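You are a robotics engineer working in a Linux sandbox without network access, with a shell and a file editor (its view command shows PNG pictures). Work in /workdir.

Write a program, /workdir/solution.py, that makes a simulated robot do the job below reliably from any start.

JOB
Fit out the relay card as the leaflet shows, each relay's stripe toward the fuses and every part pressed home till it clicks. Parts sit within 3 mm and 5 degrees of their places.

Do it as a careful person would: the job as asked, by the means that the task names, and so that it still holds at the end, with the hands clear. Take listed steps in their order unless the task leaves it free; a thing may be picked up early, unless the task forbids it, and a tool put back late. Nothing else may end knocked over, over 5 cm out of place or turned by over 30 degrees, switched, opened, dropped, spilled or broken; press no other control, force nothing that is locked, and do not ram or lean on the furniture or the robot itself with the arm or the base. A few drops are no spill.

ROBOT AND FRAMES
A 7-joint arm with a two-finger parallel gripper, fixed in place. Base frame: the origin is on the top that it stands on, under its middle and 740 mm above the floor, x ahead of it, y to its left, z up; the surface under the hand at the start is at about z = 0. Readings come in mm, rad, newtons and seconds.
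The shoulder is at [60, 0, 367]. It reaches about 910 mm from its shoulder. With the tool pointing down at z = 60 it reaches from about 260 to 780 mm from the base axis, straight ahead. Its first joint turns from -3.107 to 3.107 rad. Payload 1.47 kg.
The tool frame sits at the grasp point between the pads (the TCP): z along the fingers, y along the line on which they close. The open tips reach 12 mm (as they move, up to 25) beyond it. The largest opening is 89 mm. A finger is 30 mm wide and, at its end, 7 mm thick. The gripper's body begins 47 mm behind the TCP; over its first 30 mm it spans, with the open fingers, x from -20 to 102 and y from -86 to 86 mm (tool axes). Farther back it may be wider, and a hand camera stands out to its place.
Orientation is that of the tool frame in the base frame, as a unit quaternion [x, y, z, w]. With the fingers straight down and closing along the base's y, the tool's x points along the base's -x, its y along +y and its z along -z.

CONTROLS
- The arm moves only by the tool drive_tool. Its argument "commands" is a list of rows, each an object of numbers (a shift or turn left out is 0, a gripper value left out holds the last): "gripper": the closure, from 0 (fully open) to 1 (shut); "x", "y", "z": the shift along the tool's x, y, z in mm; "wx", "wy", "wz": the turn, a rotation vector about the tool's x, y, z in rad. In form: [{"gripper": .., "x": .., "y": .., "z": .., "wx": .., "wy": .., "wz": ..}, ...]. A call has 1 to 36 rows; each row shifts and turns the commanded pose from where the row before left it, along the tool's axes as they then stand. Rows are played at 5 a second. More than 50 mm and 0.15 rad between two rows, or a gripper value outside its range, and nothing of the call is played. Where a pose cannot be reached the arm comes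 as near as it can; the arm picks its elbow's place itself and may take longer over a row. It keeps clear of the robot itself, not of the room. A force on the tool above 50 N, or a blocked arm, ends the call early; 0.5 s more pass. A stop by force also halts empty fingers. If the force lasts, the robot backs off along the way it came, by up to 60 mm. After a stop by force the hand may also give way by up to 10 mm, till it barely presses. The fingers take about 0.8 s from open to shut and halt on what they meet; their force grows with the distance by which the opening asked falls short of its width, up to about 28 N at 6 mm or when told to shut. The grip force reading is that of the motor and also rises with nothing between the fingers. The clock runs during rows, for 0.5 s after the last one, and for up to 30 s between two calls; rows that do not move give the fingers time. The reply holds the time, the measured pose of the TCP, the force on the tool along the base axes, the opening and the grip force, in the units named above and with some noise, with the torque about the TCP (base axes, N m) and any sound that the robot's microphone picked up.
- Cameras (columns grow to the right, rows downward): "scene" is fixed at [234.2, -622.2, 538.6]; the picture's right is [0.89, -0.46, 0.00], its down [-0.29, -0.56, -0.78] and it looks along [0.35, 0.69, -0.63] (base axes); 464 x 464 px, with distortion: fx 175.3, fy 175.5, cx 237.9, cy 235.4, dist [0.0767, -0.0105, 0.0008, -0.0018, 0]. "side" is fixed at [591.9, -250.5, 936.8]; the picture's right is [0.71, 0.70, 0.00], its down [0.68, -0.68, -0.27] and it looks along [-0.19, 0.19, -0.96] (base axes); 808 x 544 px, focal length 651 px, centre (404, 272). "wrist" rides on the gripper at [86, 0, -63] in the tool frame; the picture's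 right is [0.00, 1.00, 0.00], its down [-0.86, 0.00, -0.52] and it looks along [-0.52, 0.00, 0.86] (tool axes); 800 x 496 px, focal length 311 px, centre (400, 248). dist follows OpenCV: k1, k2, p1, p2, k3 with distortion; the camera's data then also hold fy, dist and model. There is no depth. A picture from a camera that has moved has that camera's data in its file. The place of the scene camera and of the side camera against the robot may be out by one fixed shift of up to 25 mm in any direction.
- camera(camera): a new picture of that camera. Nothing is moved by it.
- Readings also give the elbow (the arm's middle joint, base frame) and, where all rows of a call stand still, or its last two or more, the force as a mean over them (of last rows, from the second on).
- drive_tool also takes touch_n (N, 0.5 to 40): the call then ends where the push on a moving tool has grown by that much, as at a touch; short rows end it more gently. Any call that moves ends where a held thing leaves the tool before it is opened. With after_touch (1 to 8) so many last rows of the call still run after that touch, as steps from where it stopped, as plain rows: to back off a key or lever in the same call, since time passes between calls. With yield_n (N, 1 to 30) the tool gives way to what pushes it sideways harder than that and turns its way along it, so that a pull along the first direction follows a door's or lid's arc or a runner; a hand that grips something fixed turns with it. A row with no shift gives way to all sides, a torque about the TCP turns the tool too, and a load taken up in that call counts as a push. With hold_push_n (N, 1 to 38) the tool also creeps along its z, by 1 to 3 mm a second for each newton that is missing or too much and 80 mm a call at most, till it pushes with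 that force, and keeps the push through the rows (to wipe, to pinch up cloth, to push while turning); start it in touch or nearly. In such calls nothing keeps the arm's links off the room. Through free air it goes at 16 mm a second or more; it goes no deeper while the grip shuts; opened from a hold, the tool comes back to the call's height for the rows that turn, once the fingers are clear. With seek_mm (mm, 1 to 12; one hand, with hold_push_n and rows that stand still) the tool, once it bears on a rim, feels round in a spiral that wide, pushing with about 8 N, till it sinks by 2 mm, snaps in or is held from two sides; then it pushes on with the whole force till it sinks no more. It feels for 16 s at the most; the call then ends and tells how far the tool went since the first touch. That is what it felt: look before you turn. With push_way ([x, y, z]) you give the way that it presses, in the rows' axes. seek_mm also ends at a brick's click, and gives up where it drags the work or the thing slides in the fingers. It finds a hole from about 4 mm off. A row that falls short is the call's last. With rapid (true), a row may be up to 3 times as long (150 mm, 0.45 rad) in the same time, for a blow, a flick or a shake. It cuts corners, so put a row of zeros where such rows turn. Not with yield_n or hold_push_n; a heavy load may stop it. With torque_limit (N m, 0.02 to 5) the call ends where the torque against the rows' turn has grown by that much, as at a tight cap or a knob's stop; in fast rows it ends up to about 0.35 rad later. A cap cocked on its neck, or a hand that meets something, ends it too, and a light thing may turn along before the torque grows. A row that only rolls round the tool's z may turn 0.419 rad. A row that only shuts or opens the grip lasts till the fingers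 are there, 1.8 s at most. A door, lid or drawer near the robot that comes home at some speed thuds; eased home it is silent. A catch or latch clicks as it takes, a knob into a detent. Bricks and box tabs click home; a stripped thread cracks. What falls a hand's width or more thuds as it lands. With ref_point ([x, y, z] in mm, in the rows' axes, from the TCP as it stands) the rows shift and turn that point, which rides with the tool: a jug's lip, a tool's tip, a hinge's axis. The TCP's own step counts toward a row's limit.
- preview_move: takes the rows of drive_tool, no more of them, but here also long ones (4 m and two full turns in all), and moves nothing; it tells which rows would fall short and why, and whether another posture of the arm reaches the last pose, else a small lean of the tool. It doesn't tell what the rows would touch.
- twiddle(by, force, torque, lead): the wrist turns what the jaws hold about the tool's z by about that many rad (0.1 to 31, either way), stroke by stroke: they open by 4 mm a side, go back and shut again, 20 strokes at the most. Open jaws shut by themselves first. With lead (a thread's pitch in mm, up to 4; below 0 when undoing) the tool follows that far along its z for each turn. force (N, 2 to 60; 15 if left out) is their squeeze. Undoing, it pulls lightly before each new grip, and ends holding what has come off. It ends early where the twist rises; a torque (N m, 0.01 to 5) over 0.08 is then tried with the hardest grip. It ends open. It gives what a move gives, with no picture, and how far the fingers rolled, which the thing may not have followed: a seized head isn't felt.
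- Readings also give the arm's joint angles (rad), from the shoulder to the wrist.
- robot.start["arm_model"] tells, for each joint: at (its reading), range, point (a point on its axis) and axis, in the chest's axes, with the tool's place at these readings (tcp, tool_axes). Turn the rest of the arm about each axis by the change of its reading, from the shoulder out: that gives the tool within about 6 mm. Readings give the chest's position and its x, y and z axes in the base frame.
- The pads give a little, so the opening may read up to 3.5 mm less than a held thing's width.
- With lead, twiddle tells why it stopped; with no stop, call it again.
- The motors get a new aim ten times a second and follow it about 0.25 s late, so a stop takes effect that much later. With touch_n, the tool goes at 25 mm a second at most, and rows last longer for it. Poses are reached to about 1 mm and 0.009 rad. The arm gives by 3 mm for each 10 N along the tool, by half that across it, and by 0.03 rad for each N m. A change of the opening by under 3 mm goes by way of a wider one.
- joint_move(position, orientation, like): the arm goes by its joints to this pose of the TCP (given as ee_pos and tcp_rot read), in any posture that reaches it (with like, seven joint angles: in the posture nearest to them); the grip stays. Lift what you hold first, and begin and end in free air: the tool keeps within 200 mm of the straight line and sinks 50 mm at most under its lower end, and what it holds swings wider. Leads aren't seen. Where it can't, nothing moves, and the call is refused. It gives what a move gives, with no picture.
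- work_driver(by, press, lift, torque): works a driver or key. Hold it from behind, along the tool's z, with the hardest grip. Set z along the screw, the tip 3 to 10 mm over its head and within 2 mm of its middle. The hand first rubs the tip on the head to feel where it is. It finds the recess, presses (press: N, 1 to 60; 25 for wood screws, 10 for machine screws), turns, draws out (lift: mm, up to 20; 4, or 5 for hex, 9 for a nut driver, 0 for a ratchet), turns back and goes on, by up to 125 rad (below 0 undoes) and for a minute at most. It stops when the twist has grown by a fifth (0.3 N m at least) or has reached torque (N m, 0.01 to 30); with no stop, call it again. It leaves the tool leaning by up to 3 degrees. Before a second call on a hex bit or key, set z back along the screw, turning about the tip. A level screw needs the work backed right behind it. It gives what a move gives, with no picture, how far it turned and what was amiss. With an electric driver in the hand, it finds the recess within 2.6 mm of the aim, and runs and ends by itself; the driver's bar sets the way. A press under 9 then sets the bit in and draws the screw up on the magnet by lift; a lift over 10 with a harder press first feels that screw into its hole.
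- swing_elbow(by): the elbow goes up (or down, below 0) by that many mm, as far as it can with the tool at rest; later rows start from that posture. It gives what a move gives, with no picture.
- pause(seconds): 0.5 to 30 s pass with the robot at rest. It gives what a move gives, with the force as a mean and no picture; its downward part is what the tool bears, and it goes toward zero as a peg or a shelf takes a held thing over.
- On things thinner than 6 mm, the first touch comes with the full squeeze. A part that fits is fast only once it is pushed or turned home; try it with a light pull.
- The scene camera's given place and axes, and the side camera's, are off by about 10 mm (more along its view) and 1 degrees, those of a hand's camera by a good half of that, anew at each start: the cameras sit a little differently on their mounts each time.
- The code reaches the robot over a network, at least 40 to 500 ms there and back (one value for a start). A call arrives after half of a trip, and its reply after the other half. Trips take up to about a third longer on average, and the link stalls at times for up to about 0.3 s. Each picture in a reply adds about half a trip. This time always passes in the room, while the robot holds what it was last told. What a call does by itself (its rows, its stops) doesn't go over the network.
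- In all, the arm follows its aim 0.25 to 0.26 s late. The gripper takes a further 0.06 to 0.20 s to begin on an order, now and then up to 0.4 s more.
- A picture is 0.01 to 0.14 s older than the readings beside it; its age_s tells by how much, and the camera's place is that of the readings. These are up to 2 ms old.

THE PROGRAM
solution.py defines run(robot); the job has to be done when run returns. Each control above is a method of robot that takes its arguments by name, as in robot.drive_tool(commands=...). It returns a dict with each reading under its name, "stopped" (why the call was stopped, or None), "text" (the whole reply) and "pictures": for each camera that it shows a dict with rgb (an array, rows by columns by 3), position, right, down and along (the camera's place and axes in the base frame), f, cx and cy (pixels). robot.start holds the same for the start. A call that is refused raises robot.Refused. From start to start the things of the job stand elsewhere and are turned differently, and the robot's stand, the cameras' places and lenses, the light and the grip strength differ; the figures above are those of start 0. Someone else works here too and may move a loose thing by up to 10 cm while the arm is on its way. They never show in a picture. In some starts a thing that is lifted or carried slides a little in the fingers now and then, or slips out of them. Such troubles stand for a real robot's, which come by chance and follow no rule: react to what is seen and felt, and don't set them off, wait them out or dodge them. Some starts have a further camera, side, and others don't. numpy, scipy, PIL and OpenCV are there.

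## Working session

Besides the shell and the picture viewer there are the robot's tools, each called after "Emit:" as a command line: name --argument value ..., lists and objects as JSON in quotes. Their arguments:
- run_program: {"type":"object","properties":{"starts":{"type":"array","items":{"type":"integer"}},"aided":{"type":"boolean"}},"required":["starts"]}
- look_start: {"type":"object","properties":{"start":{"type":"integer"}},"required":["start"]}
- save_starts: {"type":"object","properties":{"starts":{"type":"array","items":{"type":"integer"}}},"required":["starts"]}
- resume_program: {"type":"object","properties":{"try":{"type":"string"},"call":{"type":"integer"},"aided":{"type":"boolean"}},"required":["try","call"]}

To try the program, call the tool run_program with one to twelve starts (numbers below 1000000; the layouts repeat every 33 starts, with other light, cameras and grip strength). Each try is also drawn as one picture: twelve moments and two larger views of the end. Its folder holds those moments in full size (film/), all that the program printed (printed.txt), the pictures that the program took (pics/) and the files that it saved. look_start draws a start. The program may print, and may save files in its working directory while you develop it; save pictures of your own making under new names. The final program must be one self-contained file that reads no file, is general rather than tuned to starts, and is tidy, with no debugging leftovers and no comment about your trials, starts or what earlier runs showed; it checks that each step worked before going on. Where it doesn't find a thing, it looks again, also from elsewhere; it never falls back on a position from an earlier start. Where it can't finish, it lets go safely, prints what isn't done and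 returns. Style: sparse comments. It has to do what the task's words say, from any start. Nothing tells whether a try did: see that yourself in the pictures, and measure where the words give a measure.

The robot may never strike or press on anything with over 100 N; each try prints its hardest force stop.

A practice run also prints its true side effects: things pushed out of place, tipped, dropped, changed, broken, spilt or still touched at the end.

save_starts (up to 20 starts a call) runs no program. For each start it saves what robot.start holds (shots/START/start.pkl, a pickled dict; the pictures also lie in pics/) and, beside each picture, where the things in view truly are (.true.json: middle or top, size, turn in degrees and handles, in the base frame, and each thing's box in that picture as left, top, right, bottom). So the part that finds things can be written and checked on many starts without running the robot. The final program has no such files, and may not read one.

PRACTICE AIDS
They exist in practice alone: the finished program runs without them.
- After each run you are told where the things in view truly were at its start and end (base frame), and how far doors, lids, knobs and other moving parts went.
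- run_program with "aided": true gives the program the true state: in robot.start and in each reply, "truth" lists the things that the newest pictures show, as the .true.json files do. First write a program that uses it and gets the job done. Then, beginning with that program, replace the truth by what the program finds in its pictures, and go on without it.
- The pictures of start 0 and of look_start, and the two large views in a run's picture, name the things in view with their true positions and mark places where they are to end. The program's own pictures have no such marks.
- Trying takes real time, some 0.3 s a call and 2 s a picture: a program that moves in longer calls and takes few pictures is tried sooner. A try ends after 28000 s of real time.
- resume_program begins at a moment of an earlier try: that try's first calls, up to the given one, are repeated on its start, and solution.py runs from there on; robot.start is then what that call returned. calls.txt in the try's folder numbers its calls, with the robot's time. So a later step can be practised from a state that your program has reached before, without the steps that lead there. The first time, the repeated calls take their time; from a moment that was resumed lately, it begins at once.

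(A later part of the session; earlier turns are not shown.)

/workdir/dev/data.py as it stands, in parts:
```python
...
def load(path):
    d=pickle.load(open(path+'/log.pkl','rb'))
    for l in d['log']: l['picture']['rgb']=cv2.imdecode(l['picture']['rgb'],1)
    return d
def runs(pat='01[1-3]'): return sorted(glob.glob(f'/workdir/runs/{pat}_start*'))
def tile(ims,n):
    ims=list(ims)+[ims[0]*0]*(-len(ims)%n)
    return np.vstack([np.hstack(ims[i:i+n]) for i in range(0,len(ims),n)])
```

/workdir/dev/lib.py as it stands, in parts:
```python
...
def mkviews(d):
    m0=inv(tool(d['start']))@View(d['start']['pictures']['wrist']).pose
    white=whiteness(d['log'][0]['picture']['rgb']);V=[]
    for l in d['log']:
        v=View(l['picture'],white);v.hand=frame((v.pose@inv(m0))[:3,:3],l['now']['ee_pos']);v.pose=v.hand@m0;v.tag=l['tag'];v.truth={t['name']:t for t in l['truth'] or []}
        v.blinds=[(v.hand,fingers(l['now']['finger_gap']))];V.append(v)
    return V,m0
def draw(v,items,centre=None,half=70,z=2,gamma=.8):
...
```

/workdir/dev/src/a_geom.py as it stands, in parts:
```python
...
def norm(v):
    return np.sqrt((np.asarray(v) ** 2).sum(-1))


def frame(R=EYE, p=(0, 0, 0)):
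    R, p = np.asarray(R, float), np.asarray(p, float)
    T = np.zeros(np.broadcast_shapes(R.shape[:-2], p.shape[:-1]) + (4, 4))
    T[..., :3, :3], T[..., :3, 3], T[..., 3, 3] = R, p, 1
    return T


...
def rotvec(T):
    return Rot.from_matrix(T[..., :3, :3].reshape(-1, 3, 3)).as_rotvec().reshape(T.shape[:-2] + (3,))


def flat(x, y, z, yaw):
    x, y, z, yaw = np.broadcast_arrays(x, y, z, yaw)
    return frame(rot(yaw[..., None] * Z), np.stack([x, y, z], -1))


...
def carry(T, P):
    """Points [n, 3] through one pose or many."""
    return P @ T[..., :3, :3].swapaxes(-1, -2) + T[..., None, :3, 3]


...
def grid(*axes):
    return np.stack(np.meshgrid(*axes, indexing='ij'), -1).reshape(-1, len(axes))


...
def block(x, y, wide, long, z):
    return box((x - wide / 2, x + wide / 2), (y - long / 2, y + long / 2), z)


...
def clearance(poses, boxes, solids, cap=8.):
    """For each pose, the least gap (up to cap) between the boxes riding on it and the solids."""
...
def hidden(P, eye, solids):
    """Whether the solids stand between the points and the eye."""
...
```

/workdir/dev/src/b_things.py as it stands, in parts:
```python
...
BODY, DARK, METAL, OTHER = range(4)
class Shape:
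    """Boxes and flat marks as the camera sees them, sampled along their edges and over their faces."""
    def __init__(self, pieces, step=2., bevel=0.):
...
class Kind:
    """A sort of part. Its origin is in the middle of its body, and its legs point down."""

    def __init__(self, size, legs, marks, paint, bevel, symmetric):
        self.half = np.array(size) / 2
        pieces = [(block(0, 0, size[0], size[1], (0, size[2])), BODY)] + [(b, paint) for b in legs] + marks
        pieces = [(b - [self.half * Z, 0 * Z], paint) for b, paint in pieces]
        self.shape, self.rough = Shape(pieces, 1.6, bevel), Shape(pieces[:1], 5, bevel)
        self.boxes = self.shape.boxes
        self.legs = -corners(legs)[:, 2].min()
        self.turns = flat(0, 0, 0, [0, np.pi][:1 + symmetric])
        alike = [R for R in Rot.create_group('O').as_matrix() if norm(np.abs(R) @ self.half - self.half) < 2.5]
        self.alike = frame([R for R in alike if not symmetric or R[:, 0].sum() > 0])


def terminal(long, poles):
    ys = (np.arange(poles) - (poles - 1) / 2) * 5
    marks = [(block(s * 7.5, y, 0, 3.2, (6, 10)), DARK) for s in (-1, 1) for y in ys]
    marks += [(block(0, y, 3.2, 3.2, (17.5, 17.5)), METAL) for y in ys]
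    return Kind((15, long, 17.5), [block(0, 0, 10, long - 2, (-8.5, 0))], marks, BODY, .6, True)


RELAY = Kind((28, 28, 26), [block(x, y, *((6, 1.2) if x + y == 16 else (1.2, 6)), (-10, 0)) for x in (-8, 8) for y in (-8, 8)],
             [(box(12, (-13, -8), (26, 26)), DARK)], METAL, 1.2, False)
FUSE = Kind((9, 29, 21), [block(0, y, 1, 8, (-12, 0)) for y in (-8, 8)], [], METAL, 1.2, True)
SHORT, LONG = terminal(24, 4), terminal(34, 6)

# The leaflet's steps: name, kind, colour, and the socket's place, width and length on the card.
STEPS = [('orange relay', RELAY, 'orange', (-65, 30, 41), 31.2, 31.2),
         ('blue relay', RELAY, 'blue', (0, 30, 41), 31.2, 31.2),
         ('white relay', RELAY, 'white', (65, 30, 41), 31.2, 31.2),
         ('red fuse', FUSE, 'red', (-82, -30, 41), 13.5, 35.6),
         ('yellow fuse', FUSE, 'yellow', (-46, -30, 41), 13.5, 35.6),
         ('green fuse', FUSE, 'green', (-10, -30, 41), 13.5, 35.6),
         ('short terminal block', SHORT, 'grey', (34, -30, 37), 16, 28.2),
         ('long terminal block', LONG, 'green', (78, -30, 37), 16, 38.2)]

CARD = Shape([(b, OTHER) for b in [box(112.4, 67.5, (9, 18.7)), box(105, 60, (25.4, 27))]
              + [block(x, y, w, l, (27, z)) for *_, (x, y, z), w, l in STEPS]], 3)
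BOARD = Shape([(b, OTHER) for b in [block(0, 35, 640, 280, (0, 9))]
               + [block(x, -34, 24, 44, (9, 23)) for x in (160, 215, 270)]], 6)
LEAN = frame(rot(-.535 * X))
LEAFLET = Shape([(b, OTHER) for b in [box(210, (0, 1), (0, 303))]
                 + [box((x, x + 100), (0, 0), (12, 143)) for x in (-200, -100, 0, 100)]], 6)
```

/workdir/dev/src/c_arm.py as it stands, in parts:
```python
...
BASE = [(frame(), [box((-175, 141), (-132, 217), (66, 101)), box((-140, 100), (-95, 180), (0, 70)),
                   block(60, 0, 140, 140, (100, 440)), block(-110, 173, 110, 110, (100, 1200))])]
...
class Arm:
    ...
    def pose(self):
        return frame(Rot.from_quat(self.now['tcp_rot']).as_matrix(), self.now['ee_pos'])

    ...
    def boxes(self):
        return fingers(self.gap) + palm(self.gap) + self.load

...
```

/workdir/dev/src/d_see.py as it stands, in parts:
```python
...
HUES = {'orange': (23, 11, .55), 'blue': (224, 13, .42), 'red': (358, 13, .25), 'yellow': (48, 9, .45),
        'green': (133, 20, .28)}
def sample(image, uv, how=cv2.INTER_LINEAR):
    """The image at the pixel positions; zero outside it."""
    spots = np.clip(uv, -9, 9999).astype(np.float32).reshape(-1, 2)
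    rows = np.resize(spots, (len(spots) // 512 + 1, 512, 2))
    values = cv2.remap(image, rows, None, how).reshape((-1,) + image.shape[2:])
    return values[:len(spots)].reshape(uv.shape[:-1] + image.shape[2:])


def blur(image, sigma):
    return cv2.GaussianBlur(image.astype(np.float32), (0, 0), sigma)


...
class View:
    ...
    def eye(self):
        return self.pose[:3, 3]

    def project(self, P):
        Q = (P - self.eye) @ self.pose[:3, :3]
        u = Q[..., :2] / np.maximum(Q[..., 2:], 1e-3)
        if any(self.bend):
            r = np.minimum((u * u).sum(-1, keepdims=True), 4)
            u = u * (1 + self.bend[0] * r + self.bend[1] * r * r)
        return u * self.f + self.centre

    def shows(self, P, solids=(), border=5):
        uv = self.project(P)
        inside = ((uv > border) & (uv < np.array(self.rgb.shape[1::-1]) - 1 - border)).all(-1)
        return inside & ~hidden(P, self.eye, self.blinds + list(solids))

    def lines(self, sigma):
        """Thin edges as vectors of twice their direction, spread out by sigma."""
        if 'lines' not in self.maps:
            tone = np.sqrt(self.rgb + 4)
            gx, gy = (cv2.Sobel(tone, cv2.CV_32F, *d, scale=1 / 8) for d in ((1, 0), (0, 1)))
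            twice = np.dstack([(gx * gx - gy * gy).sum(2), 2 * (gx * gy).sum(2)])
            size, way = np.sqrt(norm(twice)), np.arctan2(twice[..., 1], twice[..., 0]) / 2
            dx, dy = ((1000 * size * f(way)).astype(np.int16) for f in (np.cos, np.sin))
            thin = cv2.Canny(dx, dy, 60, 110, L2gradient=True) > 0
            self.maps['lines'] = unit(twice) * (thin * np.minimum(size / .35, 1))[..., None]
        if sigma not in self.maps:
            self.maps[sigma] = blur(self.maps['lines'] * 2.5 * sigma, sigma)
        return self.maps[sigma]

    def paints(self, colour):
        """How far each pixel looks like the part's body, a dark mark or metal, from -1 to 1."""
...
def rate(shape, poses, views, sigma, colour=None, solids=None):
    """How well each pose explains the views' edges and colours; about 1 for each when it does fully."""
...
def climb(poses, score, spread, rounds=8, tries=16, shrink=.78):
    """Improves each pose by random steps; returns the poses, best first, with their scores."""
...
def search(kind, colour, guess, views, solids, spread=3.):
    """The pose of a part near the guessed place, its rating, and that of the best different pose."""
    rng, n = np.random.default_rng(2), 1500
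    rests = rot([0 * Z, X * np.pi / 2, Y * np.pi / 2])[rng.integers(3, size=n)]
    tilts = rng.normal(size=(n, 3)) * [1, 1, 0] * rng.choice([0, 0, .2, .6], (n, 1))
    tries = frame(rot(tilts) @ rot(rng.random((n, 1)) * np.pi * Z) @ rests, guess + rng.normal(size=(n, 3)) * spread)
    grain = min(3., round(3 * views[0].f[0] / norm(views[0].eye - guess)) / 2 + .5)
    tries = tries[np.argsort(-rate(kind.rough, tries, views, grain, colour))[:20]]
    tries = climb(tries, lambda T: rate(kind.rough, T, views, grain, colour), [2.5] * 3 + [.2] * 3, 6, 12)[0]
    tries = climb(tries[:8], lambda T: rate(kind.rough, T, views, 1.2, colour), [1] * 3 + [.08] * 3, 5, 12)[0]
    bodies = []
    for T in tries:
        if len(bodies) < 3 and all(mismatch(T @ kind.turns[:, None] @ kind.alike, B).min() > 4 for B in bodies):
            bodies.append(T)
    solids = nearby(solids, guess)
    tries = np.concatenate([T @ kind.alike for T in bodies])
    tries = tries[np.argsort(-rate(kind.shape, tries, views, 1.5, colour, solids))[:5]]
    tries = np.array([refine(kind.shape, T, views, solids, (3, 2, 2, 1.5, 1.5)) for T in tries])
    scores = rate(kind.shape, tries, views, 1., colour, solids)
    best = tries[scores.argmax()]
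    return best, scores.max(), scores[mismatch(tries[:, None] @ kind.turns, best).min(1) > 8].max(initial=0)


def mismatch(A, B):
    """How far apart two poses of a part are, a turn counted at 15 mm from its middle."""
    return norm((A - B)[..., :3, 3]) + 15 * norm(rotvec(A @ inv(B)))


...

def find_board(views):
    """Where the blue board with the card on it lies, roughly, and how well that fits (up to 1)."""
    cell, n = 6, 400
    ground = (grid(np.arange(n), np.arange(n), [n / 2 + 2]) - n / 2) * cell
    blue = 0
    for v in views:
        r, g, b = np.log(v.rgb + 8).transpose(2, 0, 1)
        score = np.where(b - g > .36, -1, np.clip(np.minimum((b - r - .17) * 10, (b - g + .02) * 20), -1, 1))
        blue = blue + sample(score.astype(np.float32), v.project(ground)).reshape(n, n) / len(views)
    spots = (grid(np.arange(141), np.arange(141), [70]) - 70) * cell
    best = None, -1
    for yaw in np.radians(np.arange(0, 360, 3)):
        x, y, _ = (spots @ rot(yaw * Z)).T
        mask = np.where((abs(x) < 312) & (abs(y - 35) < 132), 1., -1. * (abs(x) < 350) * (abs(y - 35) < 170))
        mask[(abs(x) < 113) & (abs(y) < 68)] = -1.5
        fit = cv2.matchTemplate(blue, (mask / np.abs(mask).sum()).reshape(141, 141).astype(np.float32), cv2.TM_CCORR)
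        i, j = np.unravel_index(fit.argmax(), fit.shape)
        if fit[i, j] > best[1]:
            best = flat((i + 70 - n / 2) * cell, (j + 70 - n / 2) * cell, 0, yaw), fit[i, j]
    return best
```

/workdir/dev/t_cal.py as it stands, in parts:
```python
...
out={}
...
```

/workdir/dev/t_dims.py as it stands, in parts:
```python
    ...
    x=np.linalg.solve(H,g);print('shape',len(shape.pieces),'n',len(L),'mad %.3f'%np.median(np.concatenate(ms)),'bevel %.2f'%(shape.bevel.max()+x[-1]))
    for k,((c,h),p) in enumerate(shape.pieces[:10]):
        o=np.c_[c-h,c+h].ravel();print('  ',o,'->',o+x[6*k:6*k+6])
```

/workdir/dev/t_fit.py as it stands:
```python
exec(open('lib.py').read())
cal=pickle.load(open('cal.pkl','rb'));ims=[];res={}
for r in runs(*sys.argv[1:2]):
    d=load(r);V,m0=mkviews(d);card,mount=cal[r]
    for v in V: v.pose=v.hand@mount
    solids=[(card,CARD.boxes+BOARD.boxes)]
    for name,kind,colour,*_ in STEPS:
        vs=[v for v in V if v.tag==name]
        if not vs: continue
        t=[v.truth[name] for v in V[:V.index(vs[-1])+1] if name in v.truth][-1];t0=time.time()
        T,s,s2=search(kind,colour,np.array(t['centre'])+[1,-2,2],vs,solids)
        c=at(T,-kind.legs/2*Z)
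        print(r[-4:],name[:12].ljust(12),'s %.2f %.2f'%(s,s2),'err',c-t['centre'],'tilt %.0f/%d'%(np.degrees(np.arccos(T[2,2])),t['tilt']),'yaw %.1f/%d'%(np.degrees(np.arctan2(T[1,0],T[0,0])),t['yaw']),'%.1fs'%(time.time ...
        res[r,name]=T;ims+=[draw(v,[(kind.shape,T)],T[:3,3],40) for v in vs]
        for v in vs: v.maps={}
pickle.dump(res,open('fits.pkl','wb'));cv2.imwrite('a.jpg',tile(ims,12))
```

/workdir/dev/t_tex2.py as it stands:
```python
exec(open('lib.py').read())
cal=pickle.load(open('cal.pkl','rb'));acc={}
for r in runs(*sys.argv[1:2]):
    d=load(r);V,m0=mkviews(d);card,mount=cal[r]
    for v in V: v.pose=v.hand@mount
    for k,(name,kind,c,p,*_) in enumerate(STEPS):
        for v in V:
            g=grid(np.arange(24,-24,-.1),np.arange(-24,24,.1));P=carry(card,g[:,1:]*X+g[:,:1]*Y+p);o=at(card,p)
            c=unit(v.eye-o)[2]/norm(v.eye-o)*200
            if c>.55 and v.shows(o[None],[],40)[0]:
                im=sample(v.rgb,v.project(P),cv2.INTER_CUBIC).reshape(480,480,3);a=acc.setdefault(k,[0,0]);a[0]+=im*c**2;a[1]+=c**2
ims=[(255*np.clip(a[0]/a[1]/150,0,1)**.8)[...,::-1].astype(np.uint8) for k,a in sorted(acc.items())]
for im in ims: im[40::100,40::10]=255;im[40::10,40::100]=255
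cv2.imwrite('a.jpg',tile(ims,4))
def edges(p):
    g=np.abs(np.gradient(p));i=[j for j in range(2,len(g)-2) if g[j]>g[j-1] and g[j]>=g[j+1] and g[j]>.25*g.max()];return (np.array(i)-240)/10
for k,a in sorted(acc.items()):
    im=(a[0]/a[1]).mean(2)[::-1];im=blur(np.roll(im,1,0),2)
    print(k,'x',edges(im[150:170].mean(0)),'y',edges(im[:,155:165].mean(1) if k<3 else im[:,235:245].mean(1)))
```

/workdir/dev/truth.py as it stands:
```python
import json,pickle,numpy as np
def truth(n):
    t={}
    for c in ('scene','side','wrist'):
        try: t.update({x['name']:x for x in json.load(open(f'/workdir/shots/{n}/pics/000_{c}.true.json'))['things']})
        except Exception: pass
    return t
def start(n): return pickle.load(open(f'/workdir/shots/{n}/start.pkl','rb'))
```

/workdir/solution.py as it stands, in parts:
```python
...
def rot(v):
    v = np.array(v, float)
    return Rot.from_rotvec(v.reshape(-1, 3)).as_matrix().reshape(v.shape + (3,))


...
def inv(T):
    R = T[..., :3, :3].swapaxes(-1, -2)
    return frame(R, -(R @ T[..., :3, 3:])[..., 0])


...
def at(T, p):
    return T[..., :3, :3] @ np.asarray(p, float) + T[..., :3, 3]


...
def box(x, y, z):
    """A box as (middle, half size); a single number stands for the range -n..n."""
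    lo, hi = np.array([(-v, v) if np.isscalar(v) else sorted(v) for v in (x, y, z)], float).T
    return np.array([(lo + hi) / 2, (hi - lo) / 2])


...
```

View /workdir/dev/a.jpg

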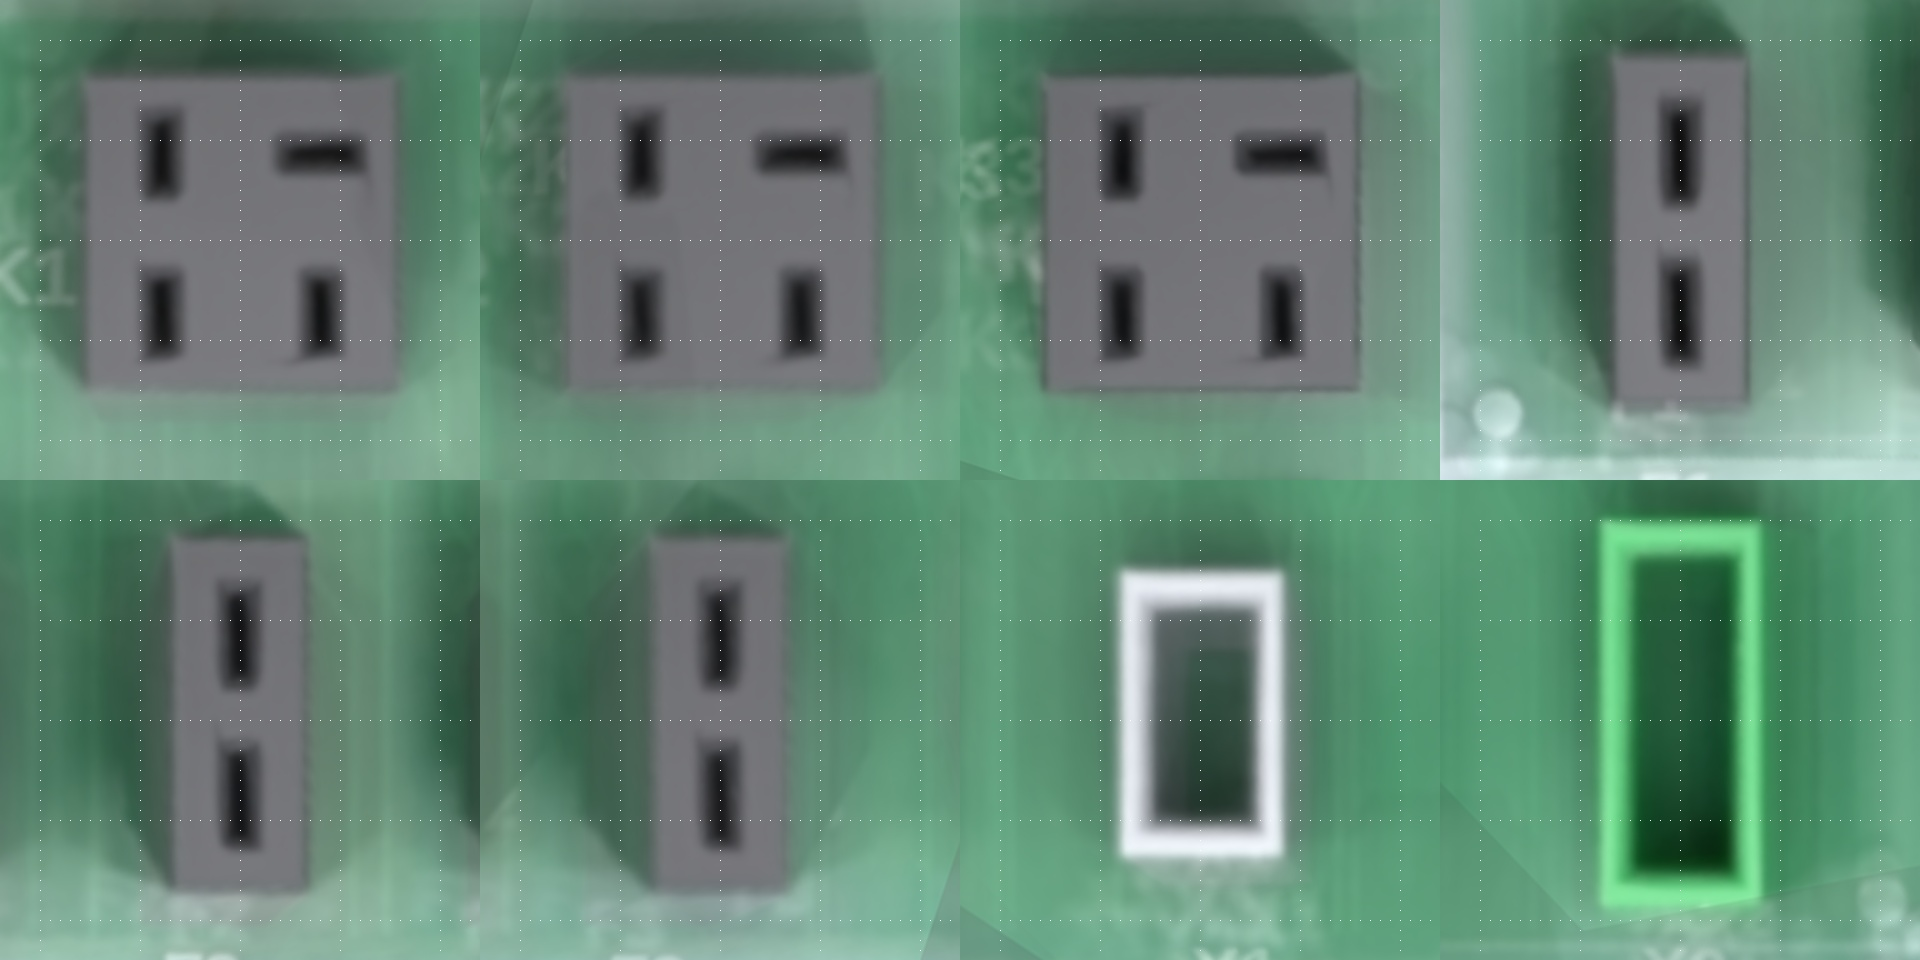

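```bash
cd /workdir/dev; python - <<'E'
s=open('src/b_things.py').read()
a=s.index('def terminal')
s=s[:a]+'''def terminal(long, poles):
    ys = (np.arange(poles) - (poles - 1) / 2) * 5.08
    marks = [(block(x, y, 0, 3.3, (4.2, 9.2)), DARK) for x in (-7.5, 7.5) for y in ys]
    marks += [(block(0, y, 3.4, 3.4, (18, 18)), METAL) for y in ys]
    return Kind((15, long, 18), [block(0, 0, 10, long - 2.2, (-8, 0))], BODY, marks, .7, True)


def pins(thick, wide, z):
    return [block(x, y, *((wide, thick) if x + y == 16 else (thick, wide)), z) for x in (-8, 8) for y in (-8, 8)]


def blades(thick, wide, z):
    return [block(0, y, thick, wide, z) for y in (-8, 8)]


RELAY = Kind((28, 28, 26), pins(1.1, 6, (-10, 0)), METAL, [(box(12, (-12.8, -7.8), (26, 26)), DARK)], 1.2, False)
FUSE = Kind((9, 29, 21), blades(.6, 8, (-12, 0)), METAL, [], .9, True)
SHORT, LONG = terminal(24, 4), terminal(34, 6)

# Each kind's socket: width, length, height above the table, and its openings.
SOCKETS = {RELAY: (31.5, 31.5, 41, pins(3.8, 8.8, (0, 0))), FUSE: (13.6, 35.7, 41, blades(4, 10.8, (0, 0))),
           SHORT: (16, 28.2, 37, [box(5.4, 11.1, 0)]), LONG: (16, 38.2, 37, [box(5.4, 16.1, 0)])}

# The leaflet's steps, with each part's place on the card: x runs along the rows, y from the fuses to the relays.
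STEPS = [('orange relay', RELAY, 'orange', -65, 30), ('blue relay', RELAY, 'blue', 0, 30),
         ('white relay', RELAY, 'white', 65, 30), ('red fuse', FUSE, 'red', -82, -30),
         ('yellow fuse', FUSE, 'yellow', -46, -30), ('green fuse', FUSE, 'green', -10, -30),
         ('short terminal block', SHORT, 'grey', 34, -30), ('long terminal block', LONG, 'green', 78, -30)]


def socket(kind, x, y):
    wide, long, top, openings = SOCKETS[kind]
    return [block(x, y, wide, long, (27, top))] + [b + [(x, y, top), 0 * Z] for b in openings]


def fixture(boxes, step):
    return Shape([(b, OTHER) for b in boxes], step)


CARD = fixture([block(0, -.55, 225, 134.9, (10, 18.7)), block(0, -.6, 210, 120.1, (25.7, 26.9))]
               + [b for _, kind, _, x, y in STEPS for b in socket(kind, x, y)], 3.5)
BOARD = fixture([block(0, 34.5, 640, 280, (0, 9))] + [block(x, -34, 24, 44, (9, 23)) for x in (160, 215, 270)], 6)
SLOPE = frame(rot(-.535 * X))
LEAFLET = fixture([box(210, (0, 1), (0, 303))] + [box((x, x + 100), 0, (12, 143)) for x in range(-200, 200, 100)], 6)
'''
s=s.replace("def __init__(self, size, legs, marks, paint, bevel, symmetric)","def __init__(self, size, legs, paint, marks, bevel, symmetric)")
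open('src/b_things.py','w').write(s)
s=open('src/d_see.py').read()
a=s.index('def find_board')
s=s[:a]+'''def find_leaflet(card, views):
    """The leaflet's pose, by its outline and its ruled lines, and how well that fits."""
    x, y = grid(np.arange(-150, 151, 4), np.arange(170, 240, 4)).T
    tries = card @ flat(x, y, 0, 0) @ SLOPE
    tries = tries[np.argsort(-rate(LEAFLET, tries, views, 3.))[:8]]
    tries, scores = climb(tries, lambda T: rate(LEAFLET, T, views, 1.5), [3, 3, 0, 0, 0, .02])
    return tries[0], scores[0]


def spot(colour, views, places, solids, most=3):
    """The likeliest of the places [heights, rows, columns, 3] for a part of this colour, best first."""
    votes, weights = 0, .4
    for v in views:
        free = v.free(solids)
        seen = sample(np.dstack([np.maximum(v.paints(colour)[..., 0], 0) * free, free]), v.project(places))
        seen = np.array([blur(layer, 1.6) for layer in seen])
        votes, weights = votes + seen[..., 0], weights + seen[..., 1]
    votes, found = votes / weights, []
    while len(found) < most and votes.max() > .1:
        found.append(places[np.unravel_index(votes.argmax(), votes.shape)])
        votes[norm((places - found[-1])[..., :2]) < 26] = 0
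    return found


'''+s[a:]
s=s.replace('''    def lines(self, sigma):''','''    def free(self, solids):
        """A mask of the pixels in which neither the fingers nor the solids hide the table."""
        h, w = self.rgb.shape[:2]
        uv = grid(np.arange(2, h, 5), np.arange(2, w, 5))[:, ::-1]
        rays = np.c_[(uv - self.centre) / self.f, np.ones(len(uv))] @ self.pose[:3, :3].T
        ground = self.eye + rays * (10 - self.eye[2]) / np.minimum(rays[:, 2:], -.05)
        free = ~hidden(ground, self.eye, self.blinds + solids).reshape(len(range(2, h, 5)), -1)
        return cv2.erode(cv2.resize(free.astype(np.float32), (w, h)), np.ones((5, 5)))

    def lines(self, sigma):''')
open('src/d_see.py','w').write(s)
E
sed -i 's/for k,(name,kind,c,p,\*_) in enumerate(STEPS):/for k,(name,kind,c,px,py) in enumerate(STEPS):\n        p=np.array([px,py,SOCKETS[kind][2]])/' t_tex2.py
python t_cal.py; python t_fit.py | cut -c1-90; sed -i 's/shape.pieces\[:10\]/shape.pieces[:int(sys.argv[2]) if len(sys.argv)>2 else 4]/' t_dims.py; python t_dims.py
cat > t_spot.py <<'E'
exec(open('lib.py').read())
cal=pickle.load(open('cal.pkl','rb'));ims=[]
for r in runs(*sys.argv[1:2]):
    d=load(r);V,m0=mkviews(d);card,mount=cal[r];V=V[:12]
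    for v in V: v.pose=v.hand@mount
    tr={}
    for v in V: tr.update(v.truth)
    t0=time.time();vs=[v for v in V if v.tag!='card']
    L,s=find_leaflet(card,vs);l=inv(card)@L@inv(SLOPE);t=tr['relay card leaflet']
    print(r[-4:],'leaflet %.2f'%s,l[:3,3],rotvec(l)[2].round(3),'true',at(inv(card),t['centre']),'%.1fs'%(time.time()-t0))
    ims+=[draw(v,[(LEAFLET,L),(BOARD,card)],z=1) for v in vs[:3:2]]
    solids=BASE+[(card,CARD.boxes[:2]+BOARD.boxes[1:]),(L,[box(212,(-2,200),(0,305))])]
    g=grid([6,16,28,40],np.arange(-520,521,4.),np.arange(-300,331,4.))[:,[1,2,0]];places=carry(card,g).reshape(4,261,158,3)
    for name,kind,colour,*_ in STEPS:
        t0=time.time();out=[]
        for p in spot(colour,vs,places,solids):
            use=sorted([v for v in V if v.shows(p[None],BASE,25)[0]],key=lambda v:norm(v.eye-p))[:3]
            T,s,s2=search(kind,colour,p,use,solids,4) if use else (frame(),0,0)
            out.append('d%.0f>%.1f s%.2f'%(norm(p-tr[name]['centre']),norm(at(T,-kind.legs/2*Z)-tr[name]['centre']),s))
        print('  ',name[:12].ljust(12),' | '.join(out),'%.1fs'%(time.time()-t0))
        for v in V: v.maps.pop(colour,0)
cv2.imwrite('a.jpg',tile(ims,2))
E
python t_spot.py
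```

```text
_start36 card err [ 0.39 -0.07 -0.08] -0.11 off [ 0.4  -0.58  0.35] D [-3.72 -1.7   1.37] [-0.28  0.08  0.19] mad 0.30 12.7s
_start37 card err [ 0.36 -0.29 -0.24] -0.04 off [-0.69  0.51  0.31] D [-7.11 -5.9   2.82] [ 0.09 -0.12  0.33] mad 0.30 12.5s
_start52 card err [0.16 0.77 0.23] -0.04 off [-1.03 -0.2   0.39] D [-4.38  5.5   2.48] [0.17 0.12 0.35] mad 0.27 12.6s
rt36 orange relay s 1.26 1.10 err [ 0.68 -0.32 -1.04] tilt 90/90 yaw -155.1/-155 4.3s
rt36 blue relay   s 1.16 0.59 err [-0.13 -0.47 -0.35] tilt 1/0 yaw 10.9/12 3.4s
rt36 white relay  s 1.61 1.00 err [-0.27 -0.17 -0.35] tilt 1/0 yaw 157.5/157 3.4s
rt36 red fuse     s 1.42 0.82 err [-0.03 -0.17 -0.57] tilt 90/90 yaw 1.0/128 2.0s
rt36 yellow fuse  s 1.62 0.96 err [-0.19 -0.44 -0.88] tilt 91/90 yaw 55.2/106 1.9s
rt36 green fuse   s 1.59 0.67 err [-0.12 -0.24 -0.78] tilt 91/90 yaw 8.9/42 2.0s
rt36 short termin s 1.04 0.71 err [-0.06 -0.3   0.01] tilt 2/0 yaw 169.5/-10 2.0s
rt36 long termina s 0.93 0.44 err [-0.42 -0.18 -0.3 ] tilt 1/0 yaw 92.4/-88 2.4s
rt37 orange relay s 1.10 0.52 err [ 0.52  0.31 -0.28] tilt 1/0 yaw -144.2/-144 3.3s
rt37 blue relay   s 1.07 1.04 err [ 0.28  0.16 -1.97] tilt 90/90 yaw 173.9/173 4.9s
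rt37 white relay  s 1.57 1.01 err [ 0.26  0.06 -0.8 ] tilt 1/0 yaw 29.4/30 3.4s
rt37 red fuse     s 1.33 0.29 err [ 0.31  0.45 -0.73] tilt 89/90 yaw -67.3/-101 1.8s
rt37 yellow fuse  s 1.50 0.77 err [ 0.15  0.18 -0.69] tilt 91/90 yaw -39.0/151 2.0s
rt37 green fuse   s 1.61 1.16 err [ 0.59  0.79 -0.39] tilt 71/69 yaw -80.7/-79 1.9s
rt37 short termin s 0.95 0.72 err [ 0.39 -0.   -0.37] tilt 2/0 yaw 114.1/115 2.0s
rt37 long termina s 1.03 0.55 err [ 0.48  0.47 -0.29] tilt 0/0 yaw 169.0/-11 2.3s
rt52 orange relay s 1.21 0.59 err [ 0.15 -0.05  0.07] tilt 1/0 yaw 147.2/147 3.5s
rt52 blue relay   s 1.00 0.81 err [0.6  0.16 0.32] tilt 61/60 yaw 96.2/96 4.2s
rt52 white relay  s 1.60 1.14 err [ 0.13  0.01 -0.02] tilt 0/0 yaw -21.5/-22 3.7s
rt52 red fuse     s 1.74 0.75 err [ 0.28 -0.19 -0.51] tilt 90/90 yaw 69.1/147 1.8s
rt52 yellow fuse  s 1.64 0.64 err [ 0.15 -0.19 -0.26] tilt 91/90 yaw -36.2/119 1.8s
rt52 green fuse   s 1.61 0.70 err [ 0.03 -0.26 -0.51] tilt 91/90 yaw 90.2/-4 1.8s
rt52 short termin s 1.01 0.60 err [0.1  0.01 0.  ] tilt 1/0 yaw 87.4/-92 2.0s
rt52 long termina s 0.99 0.45 err [ 0.09  0.15 -0.1 ] tilt 2/0 yaw 77.8/78 2.3s
shape 30 n 3 mad 0.307 bevel 0.00
   [-112.5  112.5  -68.    66.9   10.    18.7] -> [-112.52  112.54  -68.09   66.82   10.8    18.64]
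   [-105.    105.    -60.65   59.45   25.7    26.9 ] -> [-105.03  105.04  -60.79   59.37   26.06   26.75]
   [-80.75 -49.25  14.25  45.75  27.    41.  ] -> [-80.77 -49.24  14.3   45.9   27.11  40.97]
   [-74.9 -71.1  17.6  26.4  41.   41. ] -> [-74.85 -71.13  17.62  26.35  41.04  41.  ]
shape 4 n 3 mad 0.665 bevel 0.00
   [-320.   320.  -105.5  174.5    0.     9. ] -> [-319.8   319.67 -105.34  174.32   -0.27    7.92]
   [148. 172. -56. -12.   9.  23.] -> [147.94 171.98 -55.86 -11.91   9.06  23.05]
   [203. 227. -56. -12.   9.  23.] -> [202.84 227.03 -55.82 -11.88   9.17  23.1 ]
   [258. 282. -56. -12.   9.  23.] -> [257.94 282.04 -55.85 -11.95   9.03  23.06]
shape 6 n 9 mad 0.322 bevel 1.18
   [-14.  14. -14.  14. -13.  13.] -> [-13.97  13.96 -14.    13.87 -13.04  12.8 ]
   [ -8.55  -7.45 -11.    -5.   -23.   -13.  ] -> [ -8.58  -7.47 -10.9   -5.02 -22.96 -13.06]
   [ -8.55  -7.45   5.    11.   -23.   -13.  ] -> [ -8.5   -7.36   4.99  11.02 -22.93 -13.04]
   [  7.45   8.55 -11.    -5.   -23.   -13.  ] -> [  7.5    8.54 -11.06  -5.19 -22.91 -13.04]
shape 3 n 9 mad 0.256 bevel 0.46
   [ -4.5   4.5 -14.5  14.5 -10.5  10.5] -> [ -4.11   4.49 -14.38  14.33 -10.4   10.3 ]
   [ -0.3   0.3 -12.   -4.  -22.5 -10.5] -> [ -0.15  -0.04 -12.05  -3.93 -22.57 -10.44]
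   [ -0.3   0.3   4.   12.  -22.5 -10.5] -> [ -0.18  -0.02   3.96  12.07 -22.49 -10.39]
shape 14 n 3 mad 0.305 bevel 0.48
   [ -7.5   7.5 -12.   12.   -9.    9. ] -> [ -7.4    7.37 -12.03  12.02  -8.72   8.92]
   [ -5.    5.  -10.9  10.9 -17.   -9. ] -> [ -4.83   5.19 -10.73  10.88 -16.11  -9.  ]
   [-7.5  -7.5  -9.27 -5.97 -4.8   0.2 ] -> [-7.5  -7.5  -9.2  -5.96 -4.63  0.1 ]
   [-7.5  -7.5  -4.19 -0.89 -4.8   0.2 ] -> [-7.33 -7.5  -4.16 -0.88 -5.06 -0.24]
shape 20 n 3 mad 0.287 bevel 0.32
   [ -7.5   7.5 -17.   17.   -9.    9. ] -> [ -7.27   7.28 -16.89  17.02  -9.31   8.82]
   [ -5.    5.  -15.9  15.9 -17.   -9. ] -> [ -4.9    4.94 -15.84  15.86 -15.72  -9.  ]
   [ -7.5   -7.5  -14.35 -11.05  -4.8    0.2 ] -> [ -7.58  -7.5  -14.34 -11.09  -4.87   0.04]
   [-7.5  -7.5  -9.27 -5.97 -4.8   0.2 ] -> [-7.58 -7.5  -9.27 -5.97 -4.84  0.09]
rt36 leaflet 0.20 [ 43.95 206.18  -0.  ] 0.016 true [ 42.36 304.69 133.08] 15.6s
   orange relay d18>1.1 s1.09 | d22>1.0 s1.09 | d44>23.2 s0.30 14.2s
   blue relay   d12>0.6 s0.93 | d34>9.9 s0.23 | d29>0.6 s0.93 13.4s
   white relay  d519>518.6 s0.78 | d383>378.2 s0.84 | d2>0.7 s1.46 12.8s
   red fuse     d7>0.8 s1.56 | d39>20.7 s0.34 | d42>38.3 s0.19 4.8s
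   yellow fuse  d7>1.0 s1.33 | d41>24.8 s0.09 3.7s
   green fuse   d7>0.9 s1.48 | d105>110.4 s0.68 | d131>114.8 s0.43 5.8s
   short termin d750>743.7 s0.65 | d585>587.2 s0.65 | d242>241.2 s0.88 6.1s
   long termina d117>117.4 s0.23 | d9>0.6 s1.06 | d26>9.5 s0.37 7.2s
rt37 leaflet 0.22 [  7.62 200.93  -0.  ] -0.004 true [  8.16 300.71 133.24] 13.8s
   orange relay d2>0.5 s1.05 | d36>18.9 s0.16 | d30>8.3 s0.47 13.2s
   blue relay   d10>0.2 s0.91 | d57>40.8 s0.06 | d31>4.8 s0.47 13.3s
   white relay  d13>0.6 s1.48 | d516>523.2 s0.73 | d186>178.0 s0.55 13.0s
   red fuse     d7>1.0 s1.77 | d40>17.7 s0.19 | d29>11.1 s0.82 5.3s
   yellow fuse  d7>1.2 s1.40 | d37>19.8 s0.45 | d41>15.4 s0.48 5.4s
   green fuse   d2>1.3 s0.68 | d462>463.5 s0.75 | d433>420.5 s0.56 5.3s
   short termin d160>162.1 s0.87 | d395>397.4 s0.64 | d342>340.6 s0.53 6.4s
   long termina d460>458.6 s0.26 | d6>0.6 s1.05 | d36>47.2 s0.30 7.3s
rt52 leaflet 0.24 [ 53.91 202.94  -0.  ] 0.003 true [ 53.61 301.27 132.77] 14.2s
   orange relay d2>0.6 s1.29 | d35>16.3 s0.42 | d29>0.4 s1.22 12.7s
   blue relay   d11>1.6 s0.99 | d30>13.5 s0.66 | d30>21.4 s0.54 14.4s
   white relay  d283>277.9 s0.87 | d3>0.4 s1.59 | d253>241.3 s0.77 12.8s
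   red fuse     d6>0.4 s1.58 | d35>33.5 s0.04 | d43>19.0 s0.23 5.5s
   yellow fuse  d6>0.5 s1.37 | d42>26.2 s0.05 | d35>22.1 s-0.03 5.2s
   green fuse   d6>0.6 s1.41 | d104>103.5 s0.67 | d104>105.4 s0.51 5.6s
   short termin d641>641.1 s0.70 | d368>371.7 s0.87 | d534>539.6 s0.63 6.4s
   long termina d105>104.5 s0.27 | d8>0.7 s0.93 | d28>3.4 s0.52 7.1s
```

View /workdir/dev/a.jpg

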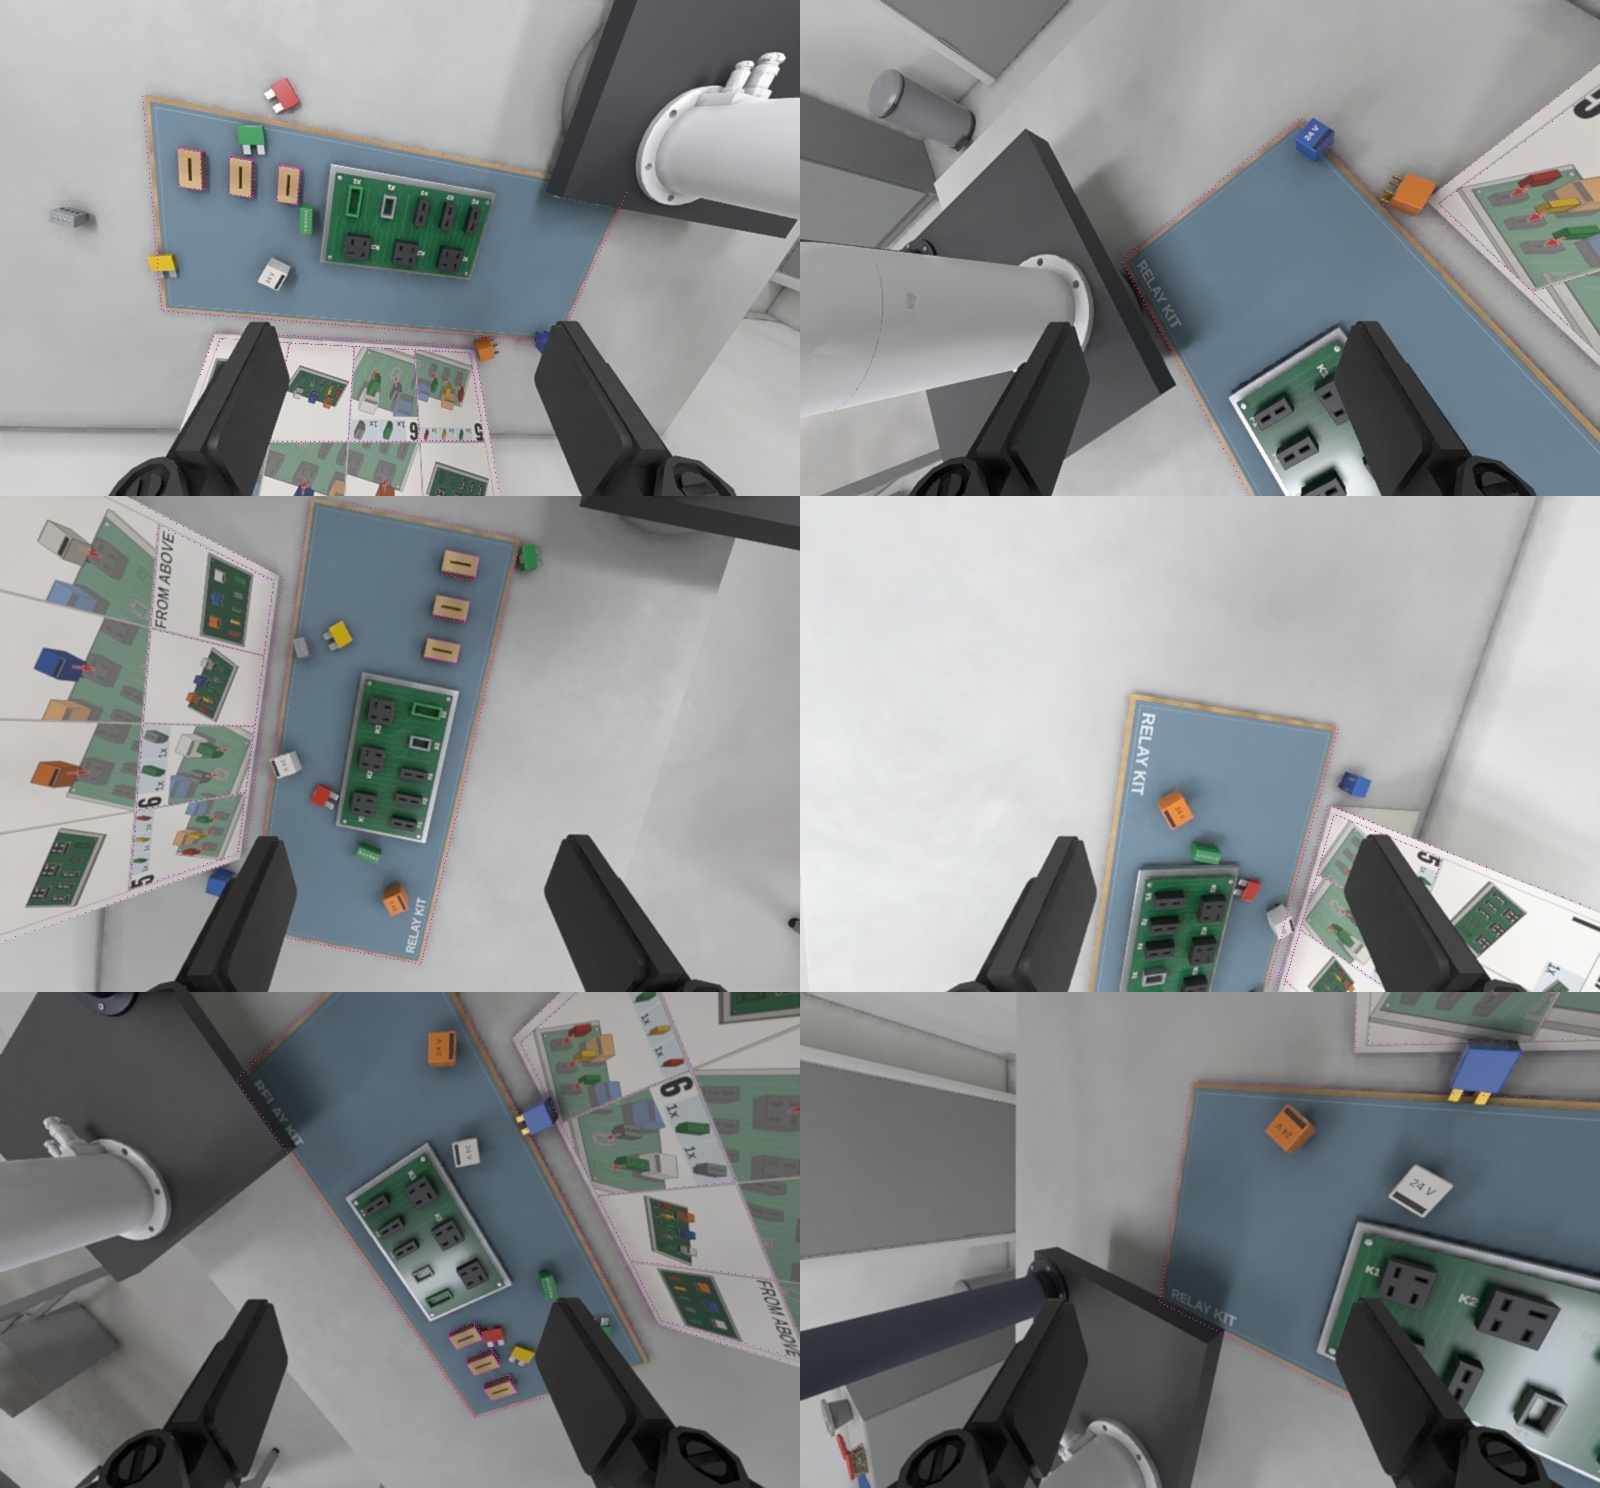

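```bash
cd /workdir/dev; python - <<'E'
s=open('src/d_see.py').read()
s=s.replace('''        seen = sample(np.dstack([np.maximum(v.paints(colour)[..., 0], 0) * free, free]), v.project(places))
''','''        like = np.maximum(v.paints(colour)[..., 0], 0)
        if colour not in HUES:
            lines = v.lines(0) * free[..., None]
            like = np.minimum(like * 2, 1) * np.minimum((blur(norm(lines), 4) - norm(blur(lines, 4))) / .07, 1)
        seen = sample(np.dstack([like * free, free]), v.project(places))
''')
s=s.replace("if 'lines' not in self.maps:","if 0 not in self.maps:").replace("self.maps['lines'] = unit","self.maps[0] = unit").replace("blur(self.maps['lines'] *","blur(self.maps[0] *")
s=s.replace('''    scores = rate(kind.shape, tries, views, 1., colour, solids)
    best''','''    scores = judge(kind, colour, tries, views, solids)
    best''')
s=s.replace('''def mismatch(A, B):''','''def judge(kind, colour, poses, views, solids):
    """The rating of each pose, less a share if the part would hover or be sunk in something."""
    gap = clearance(poses, kind.boxes, solids)
    return rate(kind.shape, poses, views, 1., colour, solids) - np.maximum(0, np.maximum(-gap - 1.5, gap / 2 - 1)) / 10


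def mismatch(A, B):''')
open('src/d_see.py','w').write(s)
s=open('t_spot.py').read()
s=s.replace("    for name,kind,colour,*_ in STEPS:\n","    known=[];ground=[(card,[box(2000,2000,(-50,0))]+CARD.boxes+BOARD.boxes)]\n    for name,kind,colour,*_ in sorted(STEPS,key=lambda s:(s[2] not in HUES,s[2]=='grey')):\n")
s=s.replace("places,solids):","places,solids+known,3 if colour not in HUES else 2 if colour=='green' else 1):").replace("use,solids,4)","use,ground+solids[-1:]+known,4)")
s=s.replace("out.append('d%.0f>%.1f s%.2f'%(","fits.append((s,T));out.append('e%.2f '%rate(kind.shape,T[None],use,1.,None,ground)[0]+'d%.0f>%.1f s%.2f'%(").replace("out=[]\n","out=[];fits=[]\n")
s=s.replace("        for v in V: v.maps.pop","        if fits: known.append((max(fits,key=lambda f:f[0])[1],kind.boxes))\n        for v in V: v.maps.pop")
open('t_spot.py','w').write(s)
E
python t_spot.py
```

```text
rt36 leaflet 0.20 [ 43.95 206.18  -0.  ] 0.016 true [ 42.36 304.69 133.08] 13.6s
   orange relay e0.49 d18>1.1 s0.97 5.6s
   blue relay   e0.45 d12>0.6 s0.92 5.7s
   red fuse     e0.56 d7>0.8 s1.56 2.8s
   yellow fuse  e0.55 d7>1.0 s1.33 2.8s
   green fuse   e0.56 d7>0.9 s1.48 | e0.10 d105>111.1 s0.50 4.9s
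   long termina e0.46 d9>0.6 s1.06 | e0.14 d26>5.4 s-0.47 6.0s
   white relay  e0.69 d13>0.8 s1.55 | e0.16 d239>244.5 s-0.46 | e0.18 d329>325.7 s-0.64 15.2s
   short termin e0.29 d11>4.8 s0.70 | e0.11 d568>553.0 s0.45 | e0.09 d739>750.2 s0.61 7.3s
rt37 leaflet 0.22 [  7.62 200.93  -0.  ] -0.004 true [  8.16 300.71 133.24] 13.7s
   orange relay e0.61 d2>0.5 s1.05 4.8s
   blue relay   e0.44 d10>0.2 s0.91 5.3s
   red fuse     e0.65 d7>1.0 s1.78 3.0s
   yellow fuse  e0.50 d7>1.2 s1.40 2.8s
   green fuse   e0.31 d2>1.3 s0.68 | e0.13 d462>464.8 s0.44 4.3s
   long termina e0.52 d6>0.6 s1.04 | e0.27 d36>46.9 s-0.64 5.8s
   white relay  e0.61 d13>0.7 s1.49 | e0.23 d160>157.8 s0.37 | e0.25 d197>200.8 s-1.70 14.9s
   short termin e0.28 d6>1.0 s0.70 | e0.06 d348>349.2 s-0.88 | e0.03 d353>334.6 s0.32 7.4s
rt52 leaflet 0.24 [ 53.91 202.94  -0.  ] 0.003 true [ 53.61 301.27 132.77] 13.1s
   orange relay e0.71 d2>0.6 s1.29 4.3s
   blue relay   e0.61 d11>1.0 s1.04 6.4s
   red fuse     e0.67 d6>0.4 s1.58 3.1s
   yellow fuse  e0.46 d6>0.5 s1.37 2.9s
   green fuse   e0.56 d6>0.6 s1.41 | e0.08 d104>104.5 s0.51 4.6s
   long termina e0.47 d8>0.6 s0.93 | e0.26 d28>3.0 s0.51 6.1s
   white relay  e0.81 d14>0.4 s1.60 | e0.18 d96>106.7 s0.34 | e0.19 d370>373.0 s0.12 14.4s
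   short termin e0.10 d347>333.8 s0.72 | e0.28 d6>0.3 s0.66 | e0.17 d402>403.5 s0.50 7.6s
```

```bash
cd /workdir/dev; cat > layouts.py <<'E'
from truth import *
import glob,os,re
L={}
for n in sorted(int(d) for d in os.listdir('/workdir/shots')):
    t=truth(n);L.setdefault(n%33,{});[L[n%33].setdefault(k,v) for k,v in t.items()]
for n,t in L.items():
    if 'relay card' not in t:
        b=t['relay kit board'];a=np.radians(b['yaw']);t['relay card']=dict(centre=[b['centre'][0]+35*np.sin(a),b['centre'][1]-35*np.cos(a),25],yaw=b['yaw'])
if __name__=='__main__':
  for n,t in sorted(L.items()):
    print(n,len(t),[(k[:5]+k[-2:],int(v['centre'][2]),v['tilt']) for k,v in t.items() if k in('white relay','short terminal block') and (v['centre'][2] not in(22,27) or v['tilt']) or k.endswith(('relay','block')) and v['tilt'] or k.endswith('fuse') and v['tilt']!=90])
E
python layouts.py
```

```text
Traceback (most recent call last):
  File "/workdir/dev/layouts.py", line 8, in <module>
    b=t['relay kit board'];a=np.radians(b['yaw']);t['relay card']=dict(centre=[b['centre'][0]+35*np.sin(a),b['centre'][1]-35*np.cos(a),25],yaw=b['yaw'])
      ~^^^^^^^^^^^^^^^^^^^
KeyError: 'relay kit board'
```

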